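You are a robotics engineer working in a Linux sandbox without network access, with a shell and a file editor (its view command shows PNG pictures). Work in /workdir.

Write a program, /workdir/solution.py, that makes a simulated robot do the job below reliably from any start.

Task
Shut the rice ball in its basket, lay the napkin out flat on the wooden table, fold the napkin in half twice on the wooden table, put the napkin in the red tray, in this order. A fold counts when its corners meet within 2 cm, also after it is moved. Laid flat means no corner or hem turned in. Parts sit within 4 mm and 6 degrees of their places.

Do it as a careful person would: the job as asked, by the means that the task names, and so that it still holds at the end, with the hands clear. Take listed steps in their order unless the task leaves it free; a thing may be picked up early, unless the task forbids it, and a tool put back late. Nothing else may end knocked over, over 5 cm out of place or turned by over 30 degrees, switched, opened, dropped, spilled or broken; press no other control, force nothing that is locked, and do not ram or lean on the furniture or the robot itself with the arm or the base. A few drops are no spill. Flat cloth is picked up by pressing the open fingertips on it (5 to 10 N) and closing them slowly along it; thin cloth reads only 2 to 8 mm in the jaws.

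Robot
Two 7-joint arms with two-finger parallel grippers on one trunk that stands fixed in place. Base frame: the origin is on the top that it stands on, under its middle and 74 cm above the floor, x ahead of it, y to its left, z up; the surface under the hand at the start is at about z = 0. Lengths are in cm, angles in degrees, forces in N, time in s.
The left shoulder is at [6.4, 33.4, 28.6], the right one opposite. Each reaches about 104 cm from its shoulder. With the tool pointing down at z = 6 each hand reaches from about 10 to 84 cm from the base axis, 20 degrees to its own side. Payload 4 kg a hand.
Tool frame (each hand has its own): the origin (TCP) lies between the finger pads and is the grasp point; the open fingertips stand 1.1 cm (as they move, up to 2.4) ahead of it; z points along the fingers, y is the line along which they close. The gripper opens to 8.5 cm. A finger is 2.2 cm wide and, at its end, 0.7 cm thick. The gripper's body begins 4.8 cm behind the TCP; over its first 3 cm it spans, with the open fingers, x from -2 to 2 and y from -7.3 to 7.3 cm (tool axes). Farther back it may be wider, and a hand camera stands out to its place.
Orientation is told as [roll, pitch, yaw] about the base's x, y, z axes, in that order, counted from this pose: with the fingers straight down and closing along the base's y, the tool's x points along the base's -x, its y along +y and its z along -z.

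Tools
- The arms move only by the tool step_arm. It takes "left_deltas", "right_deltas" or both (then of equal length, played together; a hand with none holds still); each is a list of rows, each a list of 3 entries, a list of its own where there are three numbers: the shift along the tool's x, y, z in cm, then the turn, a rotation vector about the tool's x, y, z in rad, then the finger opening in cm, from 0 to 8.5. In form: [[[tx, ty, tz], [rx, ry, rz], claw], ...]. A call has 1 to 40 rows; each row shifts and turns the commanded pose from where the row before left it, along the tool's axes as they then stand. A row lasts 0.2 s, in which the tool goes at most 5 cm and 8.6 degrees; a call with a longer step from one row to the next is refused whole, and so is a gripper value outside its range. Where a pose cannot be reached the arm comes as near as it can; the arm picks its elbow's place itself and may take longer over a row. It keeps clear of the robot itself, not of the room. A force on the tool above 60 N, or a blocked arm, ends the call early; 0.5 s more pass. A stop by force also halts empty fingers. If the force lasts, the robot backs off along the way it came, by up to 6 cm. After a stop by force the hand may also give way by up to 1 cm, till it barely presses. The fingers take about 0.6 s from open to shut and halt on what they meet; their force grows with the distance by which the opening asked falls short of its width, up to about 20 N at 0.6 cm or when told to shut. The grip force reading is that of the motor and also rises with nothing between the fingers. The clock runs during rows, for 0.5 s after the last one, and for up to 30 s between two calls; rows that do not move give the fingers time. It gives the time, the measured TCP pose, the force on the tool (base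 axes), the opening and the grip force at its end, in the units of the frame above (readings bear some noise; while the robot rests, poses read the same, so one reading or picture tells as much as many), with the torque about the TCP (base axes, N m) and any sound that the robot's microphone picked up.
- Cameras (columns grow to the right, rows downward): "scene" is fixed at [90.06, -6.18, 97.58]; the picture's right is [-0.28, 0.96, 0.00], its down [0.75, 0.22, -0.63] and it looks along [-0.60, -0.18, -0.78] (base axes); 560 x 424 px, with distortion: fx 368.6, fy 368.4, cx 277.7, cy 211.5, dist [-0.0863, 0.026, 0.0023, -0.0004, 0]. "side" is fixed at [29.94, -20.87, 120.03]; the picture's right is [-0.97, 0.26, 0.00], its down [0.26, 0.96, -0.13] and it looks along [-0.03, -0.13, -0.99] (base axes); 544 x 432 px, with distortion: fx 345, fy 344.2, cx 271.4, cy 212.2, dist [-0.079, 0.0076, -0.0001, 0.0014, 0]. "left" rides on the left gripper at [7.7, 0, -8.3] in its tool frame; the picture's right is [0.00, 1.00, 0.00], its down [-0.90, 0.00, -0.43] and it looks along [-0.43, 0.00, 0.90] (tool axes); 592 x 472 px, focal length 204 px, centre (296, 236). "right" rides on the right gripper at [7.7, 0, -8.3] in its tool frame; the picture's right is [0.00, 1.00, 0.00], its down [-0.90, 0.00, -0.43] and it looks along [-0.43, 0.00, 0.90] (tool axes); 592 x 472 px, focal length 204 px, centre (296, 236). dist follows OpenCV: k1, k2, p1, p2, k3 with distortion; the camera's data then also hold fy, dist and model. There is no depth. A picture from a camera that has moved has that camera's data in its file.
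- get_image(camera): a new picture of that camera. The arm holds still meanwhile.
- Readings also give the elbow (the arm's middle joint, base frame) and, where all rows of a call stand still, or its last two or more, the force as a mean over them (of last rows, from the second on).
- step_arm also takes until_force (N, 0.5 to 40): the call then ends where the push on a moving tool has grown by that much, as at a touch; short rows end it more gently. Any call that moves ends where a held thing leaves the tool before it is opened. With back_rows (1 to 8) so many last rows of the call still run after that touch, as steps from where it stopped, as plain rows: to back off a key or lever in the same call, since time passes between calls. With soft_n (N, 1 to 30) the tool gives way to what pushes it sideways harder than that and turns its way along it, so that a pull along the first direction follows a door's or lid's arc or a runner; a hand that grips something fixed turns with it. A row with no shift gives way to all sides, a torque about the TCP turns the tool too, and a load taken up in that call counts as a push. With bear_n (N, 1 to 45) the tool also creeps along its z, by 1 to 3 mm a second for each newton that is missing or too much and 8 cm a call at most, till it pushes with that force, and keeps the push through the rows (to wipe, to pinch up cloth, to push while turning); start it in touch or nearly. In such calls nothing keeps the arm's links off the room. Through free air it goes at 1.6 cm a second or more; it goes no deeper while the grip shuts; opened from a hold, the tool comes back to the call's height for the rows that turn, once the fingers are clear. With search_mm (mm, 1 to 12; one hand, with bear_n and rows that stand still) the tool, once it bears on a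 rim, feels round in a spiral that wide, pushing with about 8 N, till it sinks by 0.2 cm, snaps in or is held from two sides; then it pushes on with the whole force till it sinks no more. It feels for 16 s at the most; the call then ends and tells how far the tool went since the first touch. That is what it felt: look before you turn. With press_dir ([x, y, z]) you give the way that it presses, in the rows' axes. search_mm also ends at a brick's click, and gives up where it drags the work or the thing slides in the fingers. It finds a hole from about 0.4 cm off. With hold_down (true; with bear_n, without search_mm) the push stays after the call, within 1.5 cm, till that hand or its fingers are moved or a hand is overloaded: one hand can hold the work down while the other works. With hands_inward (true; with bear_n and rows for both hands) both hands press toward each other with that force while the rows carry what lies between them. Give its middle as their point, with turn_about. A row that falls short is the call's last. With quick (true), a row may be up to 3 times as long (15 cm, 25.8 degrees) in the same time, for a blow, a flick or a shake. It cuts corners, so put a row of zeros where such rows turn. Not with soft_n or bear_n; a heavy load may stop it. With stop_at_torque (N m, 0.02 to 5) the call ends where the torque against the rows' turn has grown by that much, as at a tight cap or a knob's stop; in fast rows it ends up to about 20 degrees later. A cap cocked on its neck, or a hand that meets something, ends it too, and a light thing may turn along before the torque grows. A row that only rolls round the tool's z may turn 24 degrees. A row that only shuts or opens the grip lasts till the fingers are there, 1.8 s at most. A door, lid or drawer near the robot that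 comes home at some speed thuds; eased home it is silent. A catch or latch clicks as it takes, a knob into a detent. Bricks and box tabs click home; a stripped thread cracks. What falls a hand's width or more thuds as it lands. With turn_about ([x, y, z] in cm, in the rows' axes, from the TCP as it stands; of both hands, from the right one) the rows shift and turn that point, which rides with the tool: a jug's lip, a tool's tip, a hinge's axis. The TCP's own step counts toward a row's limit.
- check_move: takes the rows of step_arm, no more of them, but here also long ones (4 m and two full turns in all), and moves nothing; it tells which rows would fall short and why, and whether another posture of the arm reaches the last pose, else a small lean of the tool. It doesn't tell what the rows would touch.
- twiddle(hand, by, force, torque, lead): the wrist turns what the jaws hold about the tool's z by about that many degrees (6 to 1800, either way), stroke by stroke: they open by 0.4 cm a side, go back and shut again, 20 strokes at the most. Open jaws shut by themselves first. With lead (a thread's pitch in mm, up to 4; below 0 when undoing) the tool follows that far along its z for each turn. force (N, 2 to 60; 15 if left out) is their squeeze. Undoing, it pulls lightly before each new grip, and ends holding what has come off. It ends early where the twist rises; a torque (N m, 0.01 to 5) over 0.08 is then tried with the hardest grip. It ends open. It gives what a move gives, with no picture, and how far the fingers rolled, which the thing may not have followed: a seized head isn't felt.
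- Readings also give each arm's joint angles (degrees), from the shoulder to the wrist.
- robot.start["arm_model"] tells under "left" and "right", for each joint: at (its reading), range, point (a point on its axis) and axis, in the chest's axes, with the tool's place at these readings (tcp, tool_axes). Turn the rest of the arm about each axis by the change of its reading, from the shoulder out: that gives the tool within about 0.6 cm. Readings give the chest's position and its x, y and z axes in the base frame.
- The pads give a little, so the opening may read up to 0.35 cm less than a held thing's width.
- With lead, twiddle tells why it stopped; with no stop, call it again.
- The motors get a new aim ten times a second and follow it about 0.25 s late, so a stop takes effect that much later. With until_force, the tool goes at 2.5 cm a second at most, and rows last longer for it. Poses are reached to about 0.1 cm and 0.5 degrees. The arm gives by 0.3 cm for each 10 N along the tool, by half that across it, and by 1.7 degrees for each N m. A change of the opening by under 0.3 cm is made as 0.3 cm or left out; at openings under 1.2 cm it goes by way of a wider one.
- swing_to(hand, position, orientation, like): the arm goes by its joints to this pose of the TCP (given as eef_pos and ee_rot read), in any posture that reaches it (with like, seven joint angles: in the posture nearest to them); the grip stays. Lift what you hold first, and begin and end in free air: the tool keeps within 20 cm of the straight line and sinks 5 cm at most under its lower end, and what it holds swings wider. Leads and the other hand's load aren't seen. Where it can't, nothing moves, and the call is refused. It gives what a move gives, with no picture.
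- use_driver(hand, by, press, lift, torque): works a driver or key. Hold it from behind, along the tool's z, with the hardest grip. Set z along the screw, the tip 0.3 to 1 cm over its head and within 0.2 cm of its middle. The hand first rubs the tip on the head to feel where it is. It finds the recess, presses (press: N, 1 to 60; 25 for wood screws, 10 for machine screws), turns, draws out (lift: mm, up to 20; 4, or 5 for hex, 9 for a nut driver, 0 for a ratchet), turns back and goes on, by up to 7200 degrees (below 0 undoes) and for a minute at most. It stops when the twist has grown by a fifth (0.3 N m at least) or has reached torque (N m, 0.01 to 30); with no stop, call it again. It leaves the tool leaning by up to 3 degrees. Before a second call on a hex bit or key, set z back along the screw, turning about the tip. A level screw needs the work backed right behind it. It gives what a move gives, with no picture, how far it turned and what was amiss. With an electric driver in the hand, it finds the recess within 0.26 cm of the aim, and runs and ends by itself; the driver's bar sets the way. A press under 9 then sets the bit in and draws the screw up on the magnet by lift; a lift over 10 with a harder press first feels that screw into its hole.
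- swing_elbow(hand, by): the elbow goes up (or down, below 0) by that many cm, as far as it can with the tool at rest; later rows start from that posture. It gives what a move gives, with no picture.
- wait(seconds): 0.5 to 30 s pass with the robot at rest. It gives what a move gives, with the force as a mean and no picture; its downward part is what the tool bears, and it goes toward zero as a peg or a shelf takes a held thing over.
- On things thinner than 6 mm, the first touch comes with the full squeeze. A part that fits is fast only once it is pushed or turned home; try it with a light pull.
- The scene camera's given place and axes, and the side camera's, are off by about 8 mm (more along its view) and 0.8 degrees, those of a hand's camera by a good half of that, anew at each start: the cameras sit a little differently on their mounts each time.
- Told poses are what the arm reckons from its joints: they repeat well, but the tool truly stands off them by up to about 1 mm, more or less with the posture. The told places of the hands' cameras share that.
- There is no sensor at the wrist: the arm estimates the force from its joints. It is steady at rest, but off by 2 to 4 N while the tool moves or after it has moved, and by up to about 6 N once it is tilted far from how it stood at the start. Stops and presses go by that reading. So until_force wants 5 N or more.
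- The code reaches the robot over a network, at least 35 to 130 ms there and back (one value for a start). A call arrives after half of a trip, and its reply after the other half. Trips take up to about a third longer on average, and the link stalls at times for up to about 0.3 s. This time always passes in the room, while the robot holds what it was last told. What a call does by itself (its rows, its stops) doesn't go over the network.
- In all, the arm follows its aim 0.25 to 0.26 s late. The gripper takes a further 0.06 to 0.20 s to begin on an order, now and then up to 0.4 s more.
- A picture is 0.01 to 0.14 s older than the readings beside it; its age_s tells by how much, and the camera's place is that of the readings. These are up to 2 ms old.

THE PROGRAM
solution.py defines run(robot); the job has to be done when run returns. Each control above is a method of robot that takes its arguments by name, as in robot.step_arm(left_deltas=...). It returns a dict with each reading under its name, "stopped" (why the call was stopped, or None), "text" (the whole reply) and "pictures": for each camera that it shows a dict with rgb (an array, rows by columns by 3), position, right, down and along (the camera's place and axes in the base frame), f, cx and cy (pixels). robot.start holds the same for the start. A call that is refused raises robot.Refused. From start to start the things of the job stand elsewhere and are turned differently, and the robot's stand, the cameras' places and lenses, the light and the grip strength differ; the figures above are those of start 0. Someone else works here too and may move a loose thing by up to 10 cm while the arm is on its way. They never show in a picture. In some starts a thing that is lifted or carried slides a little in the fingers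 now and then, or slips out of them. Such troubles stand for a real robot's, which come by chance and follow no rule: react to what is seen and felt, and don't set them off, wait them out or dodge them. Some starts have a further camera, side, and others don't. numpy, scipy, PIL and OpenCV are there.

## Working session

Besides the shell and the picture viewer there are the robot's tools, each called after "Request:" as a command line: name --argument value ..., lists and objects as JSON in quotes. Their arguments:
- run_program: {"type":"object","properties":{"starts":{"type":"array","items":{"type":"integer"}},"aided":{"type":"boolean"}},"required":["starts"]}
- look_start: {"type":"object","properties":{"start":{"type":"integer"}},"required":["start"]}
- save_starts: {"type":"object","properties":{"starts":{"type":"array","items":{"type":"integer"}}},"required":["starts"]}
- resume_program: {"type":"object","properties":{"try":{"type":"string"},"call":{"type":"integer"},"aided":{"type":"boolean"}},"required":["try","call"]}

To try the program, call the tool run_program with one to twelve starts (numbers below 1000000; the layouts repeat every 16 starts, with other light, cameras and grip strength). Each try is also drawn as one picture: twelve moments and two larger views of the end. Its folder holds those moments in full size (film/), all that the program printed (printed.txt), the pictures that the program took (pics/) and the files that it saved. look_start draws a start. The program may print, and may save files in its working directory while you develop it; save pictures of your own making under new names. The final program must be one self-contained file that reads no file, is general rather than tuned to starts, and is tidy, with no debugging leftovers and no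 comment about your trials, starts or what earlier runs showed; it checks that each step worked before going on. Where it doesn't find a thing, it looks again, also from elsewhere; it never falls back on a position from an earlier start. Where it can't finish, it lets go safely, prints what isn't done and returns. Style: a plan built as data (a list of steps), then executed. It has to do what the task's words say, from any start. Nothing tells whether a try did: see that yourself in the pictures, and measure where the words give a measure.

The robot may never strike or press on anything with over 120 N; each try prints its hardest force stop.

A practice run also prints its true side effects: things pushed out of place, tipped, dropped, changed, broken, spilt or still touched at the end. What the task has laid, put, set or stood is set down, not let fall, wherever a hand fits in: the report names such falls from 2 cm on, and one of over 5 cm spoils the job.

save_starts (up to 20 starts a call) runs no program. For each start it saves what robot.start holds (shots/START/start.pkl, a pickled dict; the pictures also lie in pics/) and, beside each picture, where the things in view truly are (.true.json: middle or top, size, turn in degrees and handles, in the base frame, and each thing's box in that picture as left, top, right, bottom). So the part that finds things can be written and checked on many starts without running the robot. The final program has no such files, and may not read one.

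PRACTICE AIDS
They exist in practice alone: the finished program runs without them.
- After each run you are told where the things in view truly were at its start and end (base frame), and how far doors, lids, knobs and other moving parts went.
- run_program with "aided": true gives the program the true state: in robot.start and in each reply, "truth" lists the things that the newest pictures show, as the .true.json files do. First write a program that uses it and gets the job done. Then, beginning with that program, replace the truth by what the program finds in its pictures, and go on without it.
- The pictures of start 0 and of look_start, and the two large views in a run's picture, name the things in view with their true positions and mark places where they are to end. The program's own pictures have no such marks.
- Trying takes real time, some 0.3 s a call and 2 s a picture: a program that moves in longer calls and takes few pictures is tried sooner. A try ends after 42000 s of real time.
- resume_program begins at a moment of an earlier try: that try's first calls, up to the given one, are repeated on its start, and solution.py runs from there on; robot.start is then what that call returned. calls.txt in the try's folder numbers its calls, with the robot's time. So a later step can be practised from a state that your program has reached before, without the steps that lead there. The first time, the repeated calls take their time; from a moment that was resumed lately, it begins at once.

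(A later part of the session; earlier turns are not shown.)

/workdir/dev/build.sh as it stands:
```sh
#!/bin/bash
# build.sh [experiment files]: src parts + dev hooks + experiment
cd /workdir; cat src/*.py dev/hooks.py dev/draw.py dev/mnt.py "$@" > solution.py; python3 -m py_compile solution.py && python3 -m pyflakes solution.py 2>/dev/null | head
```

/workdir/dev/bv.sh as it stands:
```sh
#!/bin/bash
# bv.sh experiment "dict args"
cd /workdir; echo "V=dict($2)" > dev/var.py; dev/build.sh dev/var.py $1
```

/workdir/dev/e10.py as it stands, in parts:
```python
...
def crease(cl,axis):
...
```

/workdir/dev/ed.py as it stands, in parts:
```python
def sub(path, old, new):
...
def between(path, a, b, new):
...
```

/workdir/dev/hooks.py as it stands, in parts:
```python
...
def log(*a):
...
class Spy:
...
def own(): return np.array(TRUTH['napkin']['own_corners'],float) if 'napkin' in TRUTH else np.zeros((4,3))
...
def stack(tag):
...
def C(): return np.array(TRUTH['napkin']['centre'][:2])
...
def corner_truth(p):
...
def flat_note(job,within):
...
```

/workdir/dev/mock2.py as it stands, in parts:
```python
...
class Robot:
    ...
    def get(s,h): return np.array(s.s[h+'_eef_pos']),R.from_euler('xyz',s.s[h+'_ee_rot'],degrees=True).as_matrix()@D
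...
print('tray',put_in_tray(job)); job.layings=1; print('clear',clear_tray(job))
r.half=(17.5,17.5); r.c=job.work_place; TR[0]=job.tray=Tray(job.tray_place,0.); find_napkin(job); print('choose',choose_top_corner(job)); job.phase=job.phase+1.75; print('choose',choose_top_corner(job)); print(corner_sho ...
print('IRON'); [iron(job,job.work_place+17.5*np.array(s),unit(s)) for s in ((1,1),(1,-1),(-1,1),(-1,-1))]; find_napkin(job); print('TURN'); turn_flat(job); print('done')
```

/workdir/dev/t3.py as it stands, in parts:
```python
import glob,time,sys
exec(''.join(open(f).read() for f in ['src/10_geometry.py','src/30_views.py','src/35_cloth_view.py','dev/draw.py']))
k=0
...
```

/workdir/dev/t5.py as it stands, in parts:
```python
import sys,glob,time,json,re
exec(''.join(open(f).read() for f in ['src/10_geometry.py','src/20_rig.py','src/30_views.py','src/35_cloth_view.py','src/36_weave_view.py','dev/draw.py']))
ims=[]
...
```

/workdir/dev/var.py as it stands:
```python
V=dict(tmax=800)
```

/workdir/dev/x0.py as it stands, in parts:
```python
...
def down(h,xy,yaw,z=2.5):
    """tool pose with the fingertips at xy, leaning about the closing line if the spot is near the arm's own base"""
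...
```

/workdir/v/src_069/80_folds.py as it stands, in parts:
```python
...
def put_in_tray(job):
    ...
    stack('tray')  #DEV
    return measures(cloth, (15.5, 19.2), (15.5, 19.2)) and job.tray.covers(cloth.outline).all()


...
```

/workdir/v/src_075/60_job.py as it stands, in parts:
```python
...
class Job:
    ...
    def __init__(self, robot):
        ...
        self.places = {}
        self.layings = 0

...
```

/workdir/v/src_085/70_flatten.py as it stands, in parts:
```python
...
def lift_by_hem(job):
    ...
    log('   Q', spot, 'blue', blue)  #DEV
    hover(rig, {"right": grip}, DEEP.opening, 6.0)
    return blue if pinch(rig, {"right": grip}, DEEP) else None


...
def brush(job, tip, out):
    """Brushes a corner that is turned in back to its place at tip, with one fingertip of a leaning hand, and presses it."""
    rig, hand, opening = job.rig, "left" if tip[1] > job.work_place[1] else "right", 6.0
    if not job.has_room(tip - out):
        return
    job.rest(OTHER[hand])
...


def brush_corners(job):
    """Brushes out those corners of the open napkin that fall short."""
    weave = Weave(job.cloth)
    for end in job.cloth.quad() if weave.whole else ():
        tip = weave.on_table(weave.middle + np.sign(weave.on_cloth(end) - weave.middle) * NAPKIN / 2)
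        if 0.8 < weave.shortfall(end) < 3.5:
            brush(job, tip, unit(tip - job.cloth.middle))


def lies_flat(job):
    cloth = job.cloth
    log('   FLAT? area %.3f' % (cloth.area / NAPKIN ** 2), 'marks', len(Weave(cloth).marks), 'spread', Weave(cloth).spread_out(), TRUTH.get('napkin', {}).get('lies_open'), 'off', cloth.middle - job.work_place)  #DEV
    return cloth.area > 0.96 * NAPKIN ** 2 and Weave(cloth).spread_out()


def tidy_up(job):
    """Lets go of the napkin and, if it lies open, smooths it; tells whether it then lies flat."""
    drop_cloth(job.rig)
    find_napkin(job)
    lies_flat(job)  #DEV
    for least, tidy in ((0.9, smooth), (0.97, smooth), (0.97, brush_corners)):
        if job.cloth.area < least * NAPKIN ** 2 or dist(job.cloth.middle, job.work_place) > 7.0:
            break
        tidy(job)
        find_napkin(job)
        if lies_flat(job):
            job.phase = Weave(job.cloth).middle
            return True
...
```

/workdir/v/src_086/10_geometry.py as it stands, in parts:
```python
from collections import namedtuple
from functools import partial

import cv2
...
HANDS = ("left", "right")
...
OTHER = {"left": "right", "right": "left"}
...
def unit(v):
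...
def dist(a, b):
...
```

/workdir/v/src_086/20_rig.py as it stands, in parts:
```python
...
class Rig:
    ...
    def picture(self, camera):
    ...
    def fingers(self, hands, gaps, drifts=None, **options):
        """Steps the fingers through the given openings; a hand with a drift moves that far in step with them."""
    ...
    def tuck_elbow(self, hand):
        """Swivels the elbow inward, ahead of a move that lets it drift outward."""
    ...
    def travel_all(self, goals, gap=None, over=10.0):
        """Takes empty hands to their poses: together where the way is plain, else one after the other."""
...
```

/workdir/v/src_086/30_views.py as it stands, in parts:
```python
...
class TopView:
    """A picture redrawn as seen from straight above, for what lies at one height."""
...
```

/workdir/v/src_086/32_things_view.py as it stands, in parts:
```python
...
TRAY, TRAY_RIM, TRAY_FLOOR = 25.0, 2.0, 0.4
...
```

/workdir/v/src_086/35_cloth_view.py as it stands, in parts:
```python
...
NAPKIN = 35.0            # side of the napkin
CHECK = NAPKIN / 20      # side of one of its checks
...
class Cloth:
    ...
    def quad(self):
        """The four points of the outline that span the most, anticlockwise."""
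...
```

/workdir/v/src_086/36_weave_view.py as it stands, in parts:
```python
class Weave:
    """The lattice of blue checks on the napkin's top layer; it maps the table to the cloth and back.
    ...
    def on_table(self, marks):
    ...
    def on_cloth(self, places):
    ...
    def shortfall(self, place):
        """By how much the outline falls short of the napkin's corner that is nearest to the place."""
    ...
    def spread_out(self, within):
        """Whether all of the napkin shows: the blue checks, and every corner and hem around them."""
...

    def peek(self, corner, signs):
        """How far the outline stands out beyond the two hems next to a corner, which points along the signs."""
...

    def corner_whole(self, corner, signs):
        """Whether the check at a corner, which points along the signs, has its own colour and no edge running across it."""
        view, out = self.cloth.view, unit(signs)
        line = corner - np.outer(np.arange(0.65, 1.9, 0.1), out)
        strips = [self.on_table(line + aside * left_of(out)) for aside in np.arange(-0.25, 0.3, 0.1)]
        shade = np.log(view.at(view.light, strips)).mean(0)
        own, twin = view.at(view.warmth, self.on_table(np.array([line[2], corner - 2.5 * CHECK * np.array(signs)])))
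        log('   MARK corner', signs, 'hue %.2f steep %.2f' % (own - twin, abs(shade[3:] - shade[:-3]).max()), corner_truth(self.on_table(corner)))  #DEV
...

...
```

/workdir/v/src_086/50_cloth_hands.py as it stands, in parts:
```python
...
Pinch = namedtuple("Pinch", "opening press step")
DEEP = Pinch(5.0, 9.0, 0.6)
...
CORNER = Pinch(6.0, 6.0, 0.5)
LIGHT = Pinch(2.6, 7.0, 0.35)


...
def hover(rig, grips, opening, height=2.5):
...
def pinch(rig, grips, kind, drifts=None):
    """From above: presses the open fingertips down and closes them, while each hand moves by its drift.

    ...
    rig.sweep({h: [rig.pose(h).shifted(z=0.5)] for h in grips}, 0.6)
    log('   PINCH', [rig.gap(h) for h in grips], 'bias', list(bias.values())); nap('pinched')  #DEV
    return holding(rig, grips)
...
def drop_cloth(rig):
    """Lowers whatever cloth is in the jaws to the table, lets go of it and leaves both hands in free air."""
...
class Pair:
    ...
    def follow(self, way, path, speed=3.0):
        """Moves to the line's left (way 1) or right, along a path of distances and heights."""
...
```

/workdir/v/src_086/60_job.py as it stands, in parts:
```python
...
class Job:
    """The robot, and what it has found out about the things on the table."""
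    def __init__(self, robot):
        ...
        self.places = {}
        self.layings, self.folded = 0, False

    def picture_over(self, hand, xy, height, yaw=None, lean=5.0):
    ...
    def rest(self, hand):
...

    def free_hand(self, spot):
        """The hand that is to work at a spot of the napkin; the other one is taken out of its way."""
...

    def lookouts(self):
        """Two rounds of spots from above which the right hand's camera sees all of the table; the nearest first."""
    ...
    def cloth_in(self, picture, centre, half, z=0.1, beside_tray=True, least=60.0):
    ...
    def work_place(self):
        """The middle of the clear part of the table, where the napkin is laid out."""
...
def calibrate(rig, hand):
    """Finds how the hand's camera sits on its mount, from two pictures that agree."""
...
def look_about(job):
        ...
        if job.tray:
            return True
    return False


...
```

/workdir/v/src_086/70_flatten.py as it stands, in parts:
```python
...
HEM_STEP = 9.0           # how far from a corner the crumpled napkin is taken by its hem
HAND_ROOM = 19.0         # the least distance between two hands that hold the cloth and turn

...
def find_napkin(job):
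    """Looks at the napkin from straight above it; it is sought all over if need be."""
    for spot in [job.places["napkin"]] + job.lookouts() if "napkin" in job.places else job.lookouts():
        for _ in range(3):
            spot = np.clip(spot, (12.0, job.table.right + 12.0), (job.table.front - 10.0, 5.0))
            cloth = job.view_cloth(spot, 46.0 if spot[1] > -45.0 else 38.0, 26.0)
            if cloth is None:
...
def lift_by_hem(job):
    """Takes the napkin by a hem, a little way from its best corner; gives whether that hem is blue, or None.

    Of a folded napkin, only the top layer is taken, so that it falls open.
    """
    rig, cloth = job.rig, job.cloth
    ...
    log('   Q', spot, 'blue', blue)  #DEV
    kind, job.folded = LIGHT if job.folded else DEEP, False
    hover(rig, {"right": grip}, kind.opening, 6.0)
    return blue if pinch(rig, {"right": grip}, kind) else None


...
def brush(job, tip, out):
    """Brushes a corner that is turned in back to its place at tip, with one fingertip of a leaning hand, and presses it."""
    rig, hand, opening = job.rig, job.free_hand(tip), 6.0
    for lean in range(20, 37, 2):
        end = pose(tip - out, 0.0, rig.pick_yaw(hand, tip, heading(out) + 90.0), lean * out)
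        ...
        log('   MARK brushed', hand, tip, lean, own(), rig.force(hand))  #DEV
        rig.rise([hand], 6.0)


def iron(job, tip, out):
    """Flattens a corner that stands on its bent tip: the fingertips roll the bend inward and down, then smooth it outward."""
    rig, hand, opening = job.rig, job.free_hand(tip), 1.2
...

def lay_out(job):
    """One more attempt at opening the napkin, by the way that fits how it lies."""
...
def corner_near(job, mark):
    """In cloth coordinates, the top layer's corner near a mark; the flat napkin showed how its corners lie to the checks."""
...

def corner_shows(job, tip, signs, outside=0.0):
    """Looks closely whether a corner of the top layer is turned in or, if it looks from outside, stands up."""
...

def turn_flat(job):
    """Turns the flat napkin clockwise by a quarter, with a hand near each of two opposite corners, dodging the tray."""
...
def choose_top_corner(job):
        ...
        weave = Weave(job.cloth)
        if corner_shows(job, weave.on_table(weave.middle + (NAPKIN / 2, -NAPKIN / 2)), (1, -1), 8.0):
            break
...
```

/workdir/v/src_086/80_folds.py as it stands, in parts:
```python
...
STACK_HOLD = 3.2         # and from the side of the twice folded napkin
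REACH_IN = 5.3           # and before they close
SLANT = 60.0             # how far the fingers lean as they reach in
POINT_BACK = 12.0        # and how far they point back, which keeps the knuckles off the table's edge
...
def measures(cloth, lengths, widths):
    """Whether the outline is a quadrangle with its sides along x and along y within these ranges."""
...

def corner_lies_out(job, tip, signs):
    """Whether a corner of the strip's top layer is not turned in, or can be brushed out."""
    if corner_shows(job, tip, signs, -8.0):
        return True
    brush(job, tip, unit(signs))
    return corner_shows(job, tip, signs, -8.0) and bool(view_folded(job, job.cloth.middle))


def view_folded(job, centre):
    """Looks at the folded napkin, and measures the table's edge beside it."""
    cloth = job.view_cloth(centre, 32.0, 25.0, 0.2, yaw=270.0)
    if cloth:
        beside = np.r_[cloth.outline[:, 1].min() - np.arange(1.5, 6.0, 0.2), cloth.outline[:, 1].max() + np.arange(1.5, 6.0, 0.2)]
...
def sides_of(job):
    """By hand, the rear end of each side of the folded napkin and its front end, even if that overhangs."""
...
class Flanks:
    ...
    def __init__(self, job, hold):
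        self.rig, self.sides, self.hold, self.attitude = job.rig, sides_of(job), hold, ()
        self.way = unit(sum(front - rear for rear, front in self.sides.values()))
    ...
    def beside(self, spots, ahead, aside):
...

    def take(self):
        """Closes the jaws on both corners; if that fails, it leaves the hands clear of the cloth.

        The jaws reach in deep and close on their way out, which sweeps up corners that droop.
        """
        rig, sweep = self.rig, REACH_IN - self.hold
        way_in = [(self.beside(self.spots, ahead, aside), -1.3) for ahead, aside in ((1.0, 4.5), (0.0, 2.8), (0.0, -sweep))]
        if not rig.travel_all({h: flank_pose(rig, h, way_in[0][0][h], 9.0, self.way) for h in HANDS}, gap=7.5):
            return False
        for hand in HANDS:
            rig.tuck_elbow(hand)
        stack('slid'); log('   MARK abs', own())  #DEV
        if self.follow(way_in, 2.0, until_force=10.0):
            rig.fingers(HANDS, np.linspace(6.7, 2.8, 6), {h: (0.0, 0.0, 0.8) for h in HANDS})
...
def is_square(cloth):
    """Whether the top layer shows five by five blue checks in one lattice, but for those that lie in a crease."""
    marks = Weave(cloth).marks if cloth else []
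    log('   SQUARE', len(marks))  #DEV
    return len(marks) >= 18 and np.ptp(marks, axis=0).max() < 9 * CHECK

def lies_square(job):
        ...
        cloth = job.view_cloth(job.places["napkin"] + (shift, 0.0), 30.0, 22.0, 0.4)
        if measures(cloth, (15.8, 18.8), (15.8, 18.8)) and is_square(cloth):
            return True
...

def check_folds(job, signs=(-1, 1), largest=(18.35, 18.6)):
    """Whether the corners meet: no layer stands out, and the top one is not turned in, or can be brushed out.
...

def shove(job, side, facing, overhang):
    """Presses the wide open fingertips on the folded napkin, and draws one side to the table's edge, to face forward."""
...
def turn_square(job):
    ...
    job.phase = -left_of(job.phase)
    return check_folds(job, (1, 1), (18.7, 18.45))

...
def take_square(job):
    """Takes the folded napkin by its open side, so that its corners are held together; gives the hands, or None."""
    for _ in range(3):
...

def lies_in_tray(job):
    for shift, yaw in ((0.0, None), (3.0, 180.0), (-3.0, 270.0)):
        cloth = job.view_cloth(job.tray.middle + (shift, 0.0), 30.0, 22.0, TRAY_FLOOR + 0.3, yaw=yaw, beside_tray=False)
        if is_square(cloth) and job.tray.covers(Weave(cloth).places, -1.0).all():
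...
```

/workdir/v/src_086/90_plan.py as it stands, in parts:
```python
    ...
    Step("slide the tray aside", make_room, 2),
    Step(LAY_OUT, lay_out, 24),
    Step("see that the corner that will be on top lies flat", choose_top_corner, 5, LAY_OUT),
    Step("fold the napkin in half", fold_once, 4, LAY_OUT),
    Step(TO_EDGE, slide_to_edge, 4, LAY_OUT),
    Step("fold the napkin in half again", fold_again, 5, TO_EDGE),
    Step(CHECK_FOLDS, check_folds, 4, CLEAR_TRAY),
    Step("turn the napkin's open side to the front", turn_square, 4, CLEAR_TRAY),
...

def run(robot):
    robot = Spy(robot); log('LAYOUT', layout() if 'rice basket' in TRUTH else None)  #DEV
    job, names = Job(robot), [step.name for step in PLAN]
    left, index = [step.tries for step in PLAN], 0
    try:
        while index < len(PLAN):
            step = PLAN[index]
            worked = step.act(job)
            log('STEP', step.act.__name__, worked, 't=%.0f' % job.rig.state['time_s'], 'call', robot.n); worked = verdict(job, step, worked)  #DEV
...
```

```bash
cd /workdir && python3 - <<'E'
exec(open('dev/ed.py').read())
sub('src/50_cloth_hands.py','LIGHT = Pinch(2.6, 7.0, 0.35)\n','')
sub('src/10_geometry.py','from functools import partial\n','')
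f='src/60_job.py'
sub(f,'self.layings, self.folded = 0, False','self.layings = 0')
between(f,'    def free_hand(','    def lookouts(','')

f='src/36_weave_view.py'
between(f,'    def peek(','    def corner_whole(','''    def misfit(self, corner, signs):
        """How far the layers of the folded napkin lie off the top one, whose open corner points along the signs.

        A lower layer may stand out beyond the hems; if it falls short of them, the top one is too large.
        """
        beyond = (self.on_cloth(self.cloth.outline) - corner) * signs
        sections = [beyond[abs(beyond[:, 1 - k] + 3.0) < 2.0, k] for k in (0, 1)]
        if min(map(len, sections)) < 10:
            return np.inf
        log('   MARK peek/far', *[np.array([np.percentile(s, 90), -np.percentile(s, 25) - NAPKIN / 2]) for s in sections])  #DEV
        return np.hypot(*[max(np.percentile(s, 90), -np.percentile(s, 25) - NAPKIN / 2 - 0.3) for s in sections])

''')
sub(f,'np.arange(0.65, 1.9, 0.1)','np.arange(0.85, 1.9, 0.1)')
sub(f,'np.array([line[2], corner','np.array([line[1], corner')
open(f,'a').write('''

def highest_edge(pictures, spot, radius):
    """The height of the highest edges around a spot, from two pictures that were taken side by side."""
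    heights, misses = np.arange(0.0, 3.3, 0.1), []
    for z in heights:
        views = [TopView(picture, spot, radius, z, 0.07) for picture in pictures]
        first, second = (np.dstack([np.log(view.light), view.warmth]) for view in views)
        change = first - second
        misses.append(cv2.blur(np.linalg.norm(change - np.median(change, axis=(0, 1)), axis=-1), (7, 7)))
    misses = np.array(misses)
    clear = (misses.max(0) > 3.0 * misses.min(0) + 0.04) & (np.linalg.norm(views[0].grid - spot, axis=-1) < radius)
    found = np.sort(heights[misses.argmin(0)][clear])
    return found[-25] if len(found) > 25 else np.inf
''')

f='src/70_flatten.py'
sub(f,'''    kind, job.folded = LIGHT if job.folded else DEEP, False
    hover(rig, {"right": grip}, kind.opening, 6.0)
    return blue if pinch(rig, {"right": grip}, kind) else None
''','''    hover(rig, {"right": grip}, DEEP.opening, 6.0)
    return blue if pinch(rig, {"right": grip}, DEEP) else None
''')
sub(f,'''or None.

    Of a folded napkin, only the top layer is taken, so that it falls open.
    """''','or None."""')
sub(f,'''    rig, hand, opening = job.rig, job.free_hand(tip), 6.0
''','''    rig, hand, opening = job.rig, "left" if tip[1] > job.work_place[1] else "right", 6.0
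    job.rest(OTHER[hand])
''')
sub(f,'''        rig.rise([hand], 6.0)


def iron''','''        rig.rise([hand], 6.0)
    job.rest("left")


def iron''')
between(f,'def iron(','def lay_out(','''def brush_corners(job):
    """Brushes out those corners of the open napkin that are turned in; tells whether there were any."""
    weave = Weave(job.cloth)
    ends = [end for end in job.cloth.quad() if weave.whole and KINKED < weave.shortfall(end) < 3.5]
    for end in ends:
        tip = weave.on_table(weave.middle + np.sign(weave.on_cloth(end) - weave.middle) * NAPKIN / 2)
        brush(job, tip, unit(tip - job.cloth.middle))
    return bool(ends)


def tidy_up(job):
    """Lets go of the napkin and, if it lies open, smooths it; tells whether it then lies flat."""
    drop_cloth(job.rig)
    find_napkin(job)
    flat_note(job, 0.9)  #DEV
    for least, tidy, within in ((0.9, smooth, 0.9), (0.97, smooth, KINKED), (0.97, brush_corners, KINKED)):
        if job.cloth.area < least * NAPKIN ** 2 or dist(job.cloth.middle, job.work_place) > 7.0 or not tidy(job):
            break
        weave = Weave(find_napkin(job))
        flat_note(job, within)  #DEV
        if job.cloth.area > 0.96 * NAPKIN ** 2 and weave.spread_out(within):
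            job.phase = weave.middle
            return True
    return False


''')
sub(f,'''HAND_ROOM = 19.0 ''','''KINKED = 1.2             # a corner that falls short by no more than this is bent, but not turned in
HAND_ROOM = 19.0 ''')
between(f,'def corner_shows(','def turn_flat(','''def corner_shows(job, picture, tip, signs, floor=0.0):
    """Whether a close picture shows that a corner of the top layer is not turned in."""
    cloth = job.cloth_in(picture, tip, 12.0, floor + 0.4, beside_tray=not floor, least=12.0)
    weave = cloth and Weave(cloth)
    return bool(weave and len(weave.marks) >= 4 and weave.corner_whole(corner_near(job, weave.on_cloth(tip)), signs))


def corner_rise(job, tip, signs, floor=0.0):
    """Looks closely how high a corner of the top layer stands; infinite if it is turned in."""
    out = unit(signs)
    pictures = [job.picture_over("right", tip + outside * out, 18.0, 225.0) for outside in (-4.5, 1.5)]
    log('   MARK rise', signs, floor, tip, float(highest_edge(pictures, tip - out, 2.4) - floor), corner_truth(tip))  #DEV
    return highest_edge(pictures, tip - out, 2.4) - floor if corner_shows(job, pictures[0], tip, signs, floor) else np.inf


''')
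sub(f,'if corner_shows(job, weave.on_table(weave.middle + (NAPKIN / 2, -NAPKIN / 2)), (1, -1), 8.0):','if corner_rise(job, weave.on_table(weave.middle + (NAPKIN / 2, -NAPKIN / 2)), (1, -1)) < most:')
sub(f,'''    for _ in range(3):
        weave = Weave(job.cloth)
        if corner_rise''','''    for most in (0.65, 0.65, 0.75, 0.85, 1.05, 1.05, 1.25):
        weave = Weave(job.cloth)
        if corner_rise''')

f='src/80_folds.py'
sub(f,'REACH_IN = 5.3           # and before they close\n','')
sub(f,'self.rig, self.sides, self.hold, self.attitude = job.rig, sides_of(job), hold, ()','self.rig, self.sides, self.attitude = job.rig, sides_of(job), ()')
between(f,'    def take(self):','            log(\'   PINCH\'','''    def take(self):
        """Closes the jaws on both corners; if that fails, it leaves the hands clear of the cloth."""
        rig = self.rig
        way_in = [(self.beside(self.spots, ahead, aside), -1.3) for ahead, aside in ((1.0, 4.5), (0.0, 2.8), (0.0, -1.0))]
        if not rig.travel_all({h: flank_pose(rig, h, way_in[0][0][h], 9.0, self.way) for h in HANDS}, gap=6.0):
            return False
        for hand in HANDS:
            rig.tuck_elbow(hand)
        stack('slid'); log('   MARK abs', own())  #DEV
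        if self.follow(way_in, 2.0, until_force=10.0):
            rig.fingers(HANDS, np.linspace(5.3, 1.8, 6), {h: np.r_[self.way * 0.2 + self.out[h], 1.3] for h in HANDS})
            rig.fingers(HANDS, [1.2, 0.0, 0.0])
''')
between(f,'def corner_lies_out(','def view_folded(','''def corner_lies_out(job, tip, signs):
    """Whether a corner of the strip's top layer is not turned in, or can be brushed out."""
    def shows():
        return corner_shows(job, job.picture_over("right", tip - 8.0 * unit(signs), 22.0, 225.0), tip, signs)

    if shows():
        return True
    brush(job, tip, unit(signs))
    return shows() and bool(view_folded(job, job.cloth.middle))


''')
sub(f,'''    """Whether the top layer shows five by five blue checks in one lattice, but for those that lie in a crease."""''','''    """Whether the top layer shows about five by five blue checks in one lattice."""''')
sub(f,'.max() < 9 * CHECK','.max() < 11 * CHECK')
sub(f,'measures(cloth, (15.8, 18.8), (15.8, 18.8))','measures(cloth, (15.5, 19.2), (15.5, 19.2))')
between(f,'def check_folds(','def shove(','''def corners_meet(job, signs, within, floor=0.0):
    """Whether the layers lie on each other at the open corner, which points along the signs, and the top one lies down."""
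    weave = Weave(job.cloth)
    low, high = np.percentile(weave.on_cloth(job.cloth.outline), [12, 88], axis=0)
    corner = corner_near(job, np.where(np.array(signs) > 0, high, low))
    misfit, rise = weave.misfit(corner, signs), corner_rise(job, weave.on_table(corner), signs, floor)
    log('   MEET %.2f %.2f' % (misfit, rise), '%.2f' % np.hypot(1.25 * misfit, rise)); stack('meet')  #DEV
    if V.get('blind'): return blind(job)  #DEV
    return np.hypot(1.25 * misfit, rise) < within


def check_folds(job, signs=(-1, 1)):
    return lies_square(job) and corners_meet(job, signs, 1.85)


''')
sub(f,'check_folds(job, (1, 1), (18.7, 18.45))','check_folds(job, (1, 1))')
sub(f,'''.all():
            return True
    return False''','''.all():
            return corners_meet(job, (1, 1), 2.0, TRAY_FLOOR)
    return False''')
sub(f,'def lies_in_tray(job):\n','def lies_in_tray(job):\n    """Whether the napkin lies within the tray\'s rim, folded as before."""\n')
f='src/90_plan.py'
sub(f,'lay_out, 24','lay_out, 40'); sub(f,'choose_top_corner, 5','choose_top_corner, 8'); sub(f,'fold_once, 4','fold_once, 6'); sub(f,'check_folds, 4','check_folds, 7')
open('dev/hooks.py','a').write('''def blind(job):
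    c=own(); return max(dist(a,b) for a in c for b in c)<V['blind']
''')
open('dev/e_st.py','w').write('''def run(robot):
    robot=Spy(robot); job=Job(robot); calibrate(job.rig,'right'); job.rig.picture('scene')
    for c in own():
        if c[0]<12: continue
        out=unit(np.sign(c[:2]-C()))
        pictures=[job.picture_over("right", c[:2] + o * out, 18.0, 225.0) for o in (-4.5, 1.5)]
        log('   MARK rise', c, float(highest_edge(pictures, c[:2], 1.2)))
''')
E
dev/bv.sh dev/full.py "tmax=800"; python3 dev/mock2.py 0 2>&1 | grep -v "WRIST STOP\|swing" | tail -4; grep "MEET\|MARK rise" /tmp/mock/log.txt | cut -c1-70 | head -4; grep "STEP" runs/086_start235/log.txt | cut -c1-60 | tail -10
```

```text
  File "solution.py", line 375, in project
    q = (np.asarray(points, float) - picture["position"]) @ camera_axes(picture).T
                                     ~~~~~~~^^^^^^^^^^^^
IndexError: only integers, slices (`:`), ellipsis (`...`), numpy.newaxis (`None`) and integer or boolean arrays are valid indices
   MARK rise (-1,1) 0.00 [23.1,-3.3] 0.30 []
   MEET 2.20 inf inf
   MARK rise (1,1) 0.00 [52.9,-1.9] 0.70 []
   MEET 1.77 0.70 2.32
STEP choose_top_corner True t=280 call 145
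STEP fold_once True t=328 call 171
STEP slide_to_edge True t=347 call 180
STEP fold_again True t=405 call 196
STEP check_folds True t=412 call 202
STEP turn_square True t=439 call 216
STEP square_to_edge True t=468 call 232
STEP bring_tray True t=488 call 245
STEP put_in_tray True t=562 call 267
STEP return_tray True t=590 call 283
```

```bash
cd /workdir && sed -i 's/; print(corner_shows(job,r.c+17.5,(1,1),-9.))//; s/print(.IRON.); \[iron[^]]*\]; //' dev/mock2.py && python3 dev/mock2.py 0 2>&1 | grep -v "WRIST STOP\|swing" | tail -2; dev/bv.sh dev/e_st.py ""
```

```text
TURN
done
```

Request:
run_program --starts '[227,233]' --aided true

```text
start 227: the program ran to its end; ended at 27 s after 18 calls; force stops 1, the hardest at 67 N; side effects: pressed on prep rack with the arm or base; picture: runs/087_start227/film.png
truly, at the start (base frame, cm): rice basket middle [45.6, -49.8, 4.0], turned -93.0 degrees; sticky rice ball middle [44.6, -64.0, 3.2], turned -109.0 degrees; woven lid middle [38.7, -77.8, 3.9], turned 124.0 degrees; napkin middle [20.2, -77.7, 1.7], its own corners [[24.9, -76.5, 0.1], [29.3, -81.7, 1.8], [21.9, -93.3, 0.1], [5.9, -72.1, 0.1]], 34% lying open; wooden table top [16.5, -22.5, 0.0], turned -90.0 degrees; rice tray top [35.6, 5.2, 0.4], turned 79.0 degrees; red tray middle [35.6, 5.2, 1.0], turned 79.0 degrees; rice board middle [41.5, -69.5, 0.5], turned 90.0 degrees
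truly, at the end (base frame, cm): rice basket middle [45.6, -49.8, 4.0], turned -93.0 degrees; sticky rice ball middle [44.6, -64.0, 3.2], turned -109.0 degrees; woven lid middle [38.7, -77.8, 3.9], turned 124.0 degrees; napkin middle [20.2, -77.7, 1.7], its own corners [[24.9, -76.5, 0.1], [29.3, -81.7, 1.8], [21.9, -93.3, 0.1], [5.9, -72.1, 0.1]], 34% lying open; wooden table top [16.5, -22.5, 0.0], turned -90.0 degrees; rice tray top [35.6, 5.2, 0.4], turned 79.0 degrees; salad leaflet middle [11.1, -119.0, 13.3], turned 90.0 degrees; rice board middle [41.5, -69.5, 0.5], turned 90.0 degrees; red tray middle [35.6, 5.2, 1.0], turned 79.0 degrees

start 233: the program ran to its end; ended at 26 s after 18 calls; force stops 1, the hardest at 71 N; side effects: none; picture: runs/087_start233/film.png
truly, at the start (base frame, cm): rice basket middle [47.6, -50.3, 4.0], turned 71.0 degrees; sticky rice ball middle [34.3, -62.6, 2.8], turned 140.0 degrees; woven lid middle [42.9, -81.6, 3.7], turned -61.0 degrees; napkin middle [22.9, -78.9, 1.9], its own corners [[25.2, -76.0, 0.1], [30.3, -81.4, 0.1], [21.2, -89.6, 0.1], [10.5, -69.2, 0.1]], 33% lying open; wooden table top [16.5, -22.5, 0.0], turned -90.0 degrees; rice tray top [39.4, 4.1, 0.4], turned 102.0 degrees; red tray middle [39.4, 4.1, 1.0], turned 102.0 degrees; rice board middle [41.2, -69.9, 0.5], turned 90.0 degrees
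truly, at the end (base frame, cm): rice basket middle [47.6, -50.3, 4.0], turned 71.0 degrees; sticky rice ball middle [34.3, -62.6, 2.8], turned 140.0 degrees; woven lid middle [42.9, -81.6, 3.7], turned -61.0 degrees; napkin middle [22.9, -78.9, 1.9], its own corners [[25.2, -76.0, 0.1], [30.3, -81.4, 0.1], [21.2, -89.6, 0.1], [10.5, -69.2, 0.1]], 33% lying open; wooden table top [16.5, -22.5, 0.0], turned -90.0 degrees; rice tray top [39.4, 4.1, 0.4], turned 102.0 degrees; salad leaflet middle [11.1, -119.0, 13.3], turned 90.0 degrees; rice board middle [41.2, -69.9, 0.5], turned 90.0 degrees; red tray middle [39.4, 4.1, 1.0], turned 102.0 degrees
```

```bash
cd /workdir && grep -h "MARK rise" runs/087*/log.txt
```

```text
   MARK rise [24.9,-76.5,0.1] 3.20
   MARK rise [29.3,-81.7,1.8] 2.20
   MARK rise [21.9,-93.3,0.1] 3.20
   MARK rise [25.2,-76.0,0.1] 2.20
   MARK rise [30.3,-81.4,0.1] 2.40
   MARK rise [21.2,-89.6,0.1] 3.20
```

```bash
cd /workdir; ls; ls src dev; wc -l src/*
```

```text
__pycache__
dev
mont.py
pics
runs
shots
solution.py
src
start0
summ.py
v
dev:
arm.py
build.sh
bv.sh
bx.sh
crop.py
draw.py
e1.py
e10.py
e11.py
e12.py
e13.py
e14.py
e15.py
e16.py
e17.py
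e18.py
e19.py
e2.py
e20.py
e21.py
e22.py
e23.py
e24.py
e25.py
e26.py
e27.py
e28.py
e29.py
e3.py
e30.py
e31.py
e32.py
e33.py
e34.py
e4.py
e40.py
e41.py
e42.py
e5.py
e6.py
e7.py
e8.py
e9.py
e_st.py
ed.py
face.py
fl.sh
from.py
full.py
hooks.py
ik.py
k0.py
k1.py
last.sh
lg.sh
lib2.py
mk.py
mnt.py
mock.py
mock2.py
mounts.py
off.py
old_80_folds.py
own.py
pm.py
r.sh
seq.py
shots.sh
side.py
st.sh
sum.sh
t1.py
t10.py
t11.py
t12.py
t13.py
t14.py
t15.py
t16.py
t17.py
t18.py
t19.py
t2.py
t20.py
t21.py
t22.py
t23.py
t24.py
t25.py
t26.py
t27.py
t28.py
t29.py
t3.py
t30.py
t31.py
t32.py
t33.py
t34.py
t35.py
t36.py
t37.py
t38.py
t39.py
t4.py
t40.py
t41.py
t42.py
t43.py
t44.py
t45.py
t46.py
t47.py
t48.py
t49.py
t5.py
t50.py
t51.py
t52.py
t53.py
t54.py
t55.py
t56.py
t57.py
t58.py
t59.py
t6.py
t60.py
t61.py
t62.py
t7.py
t8.py
t9.py
var.py
vis0.py
x0.py
zs.py

src:
10_geometry.py
20_rig.py
30_views.py
32_things_view.py
35_cloth_view.py
36_weave_view.py
50_cloth_hands.py
60_job.py
65_basket.py
70_flatten.py
80_folds.py
90_plan.py
   101 src/10_geometry.py
   263 src/20_rig.py
   155 src/30_views.py
   122 src/32_things_view.py
    93 src/35_cloth_view.py
   151 src/36_weave_view.py
   141 src/50_cloth_hands.py
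   149 src/60_job.py
   183 src/65_basket.py
   322 src/70_flatten.py
   378 src/80_folds.py
    64 src/90_plan.py
  2122 total
```

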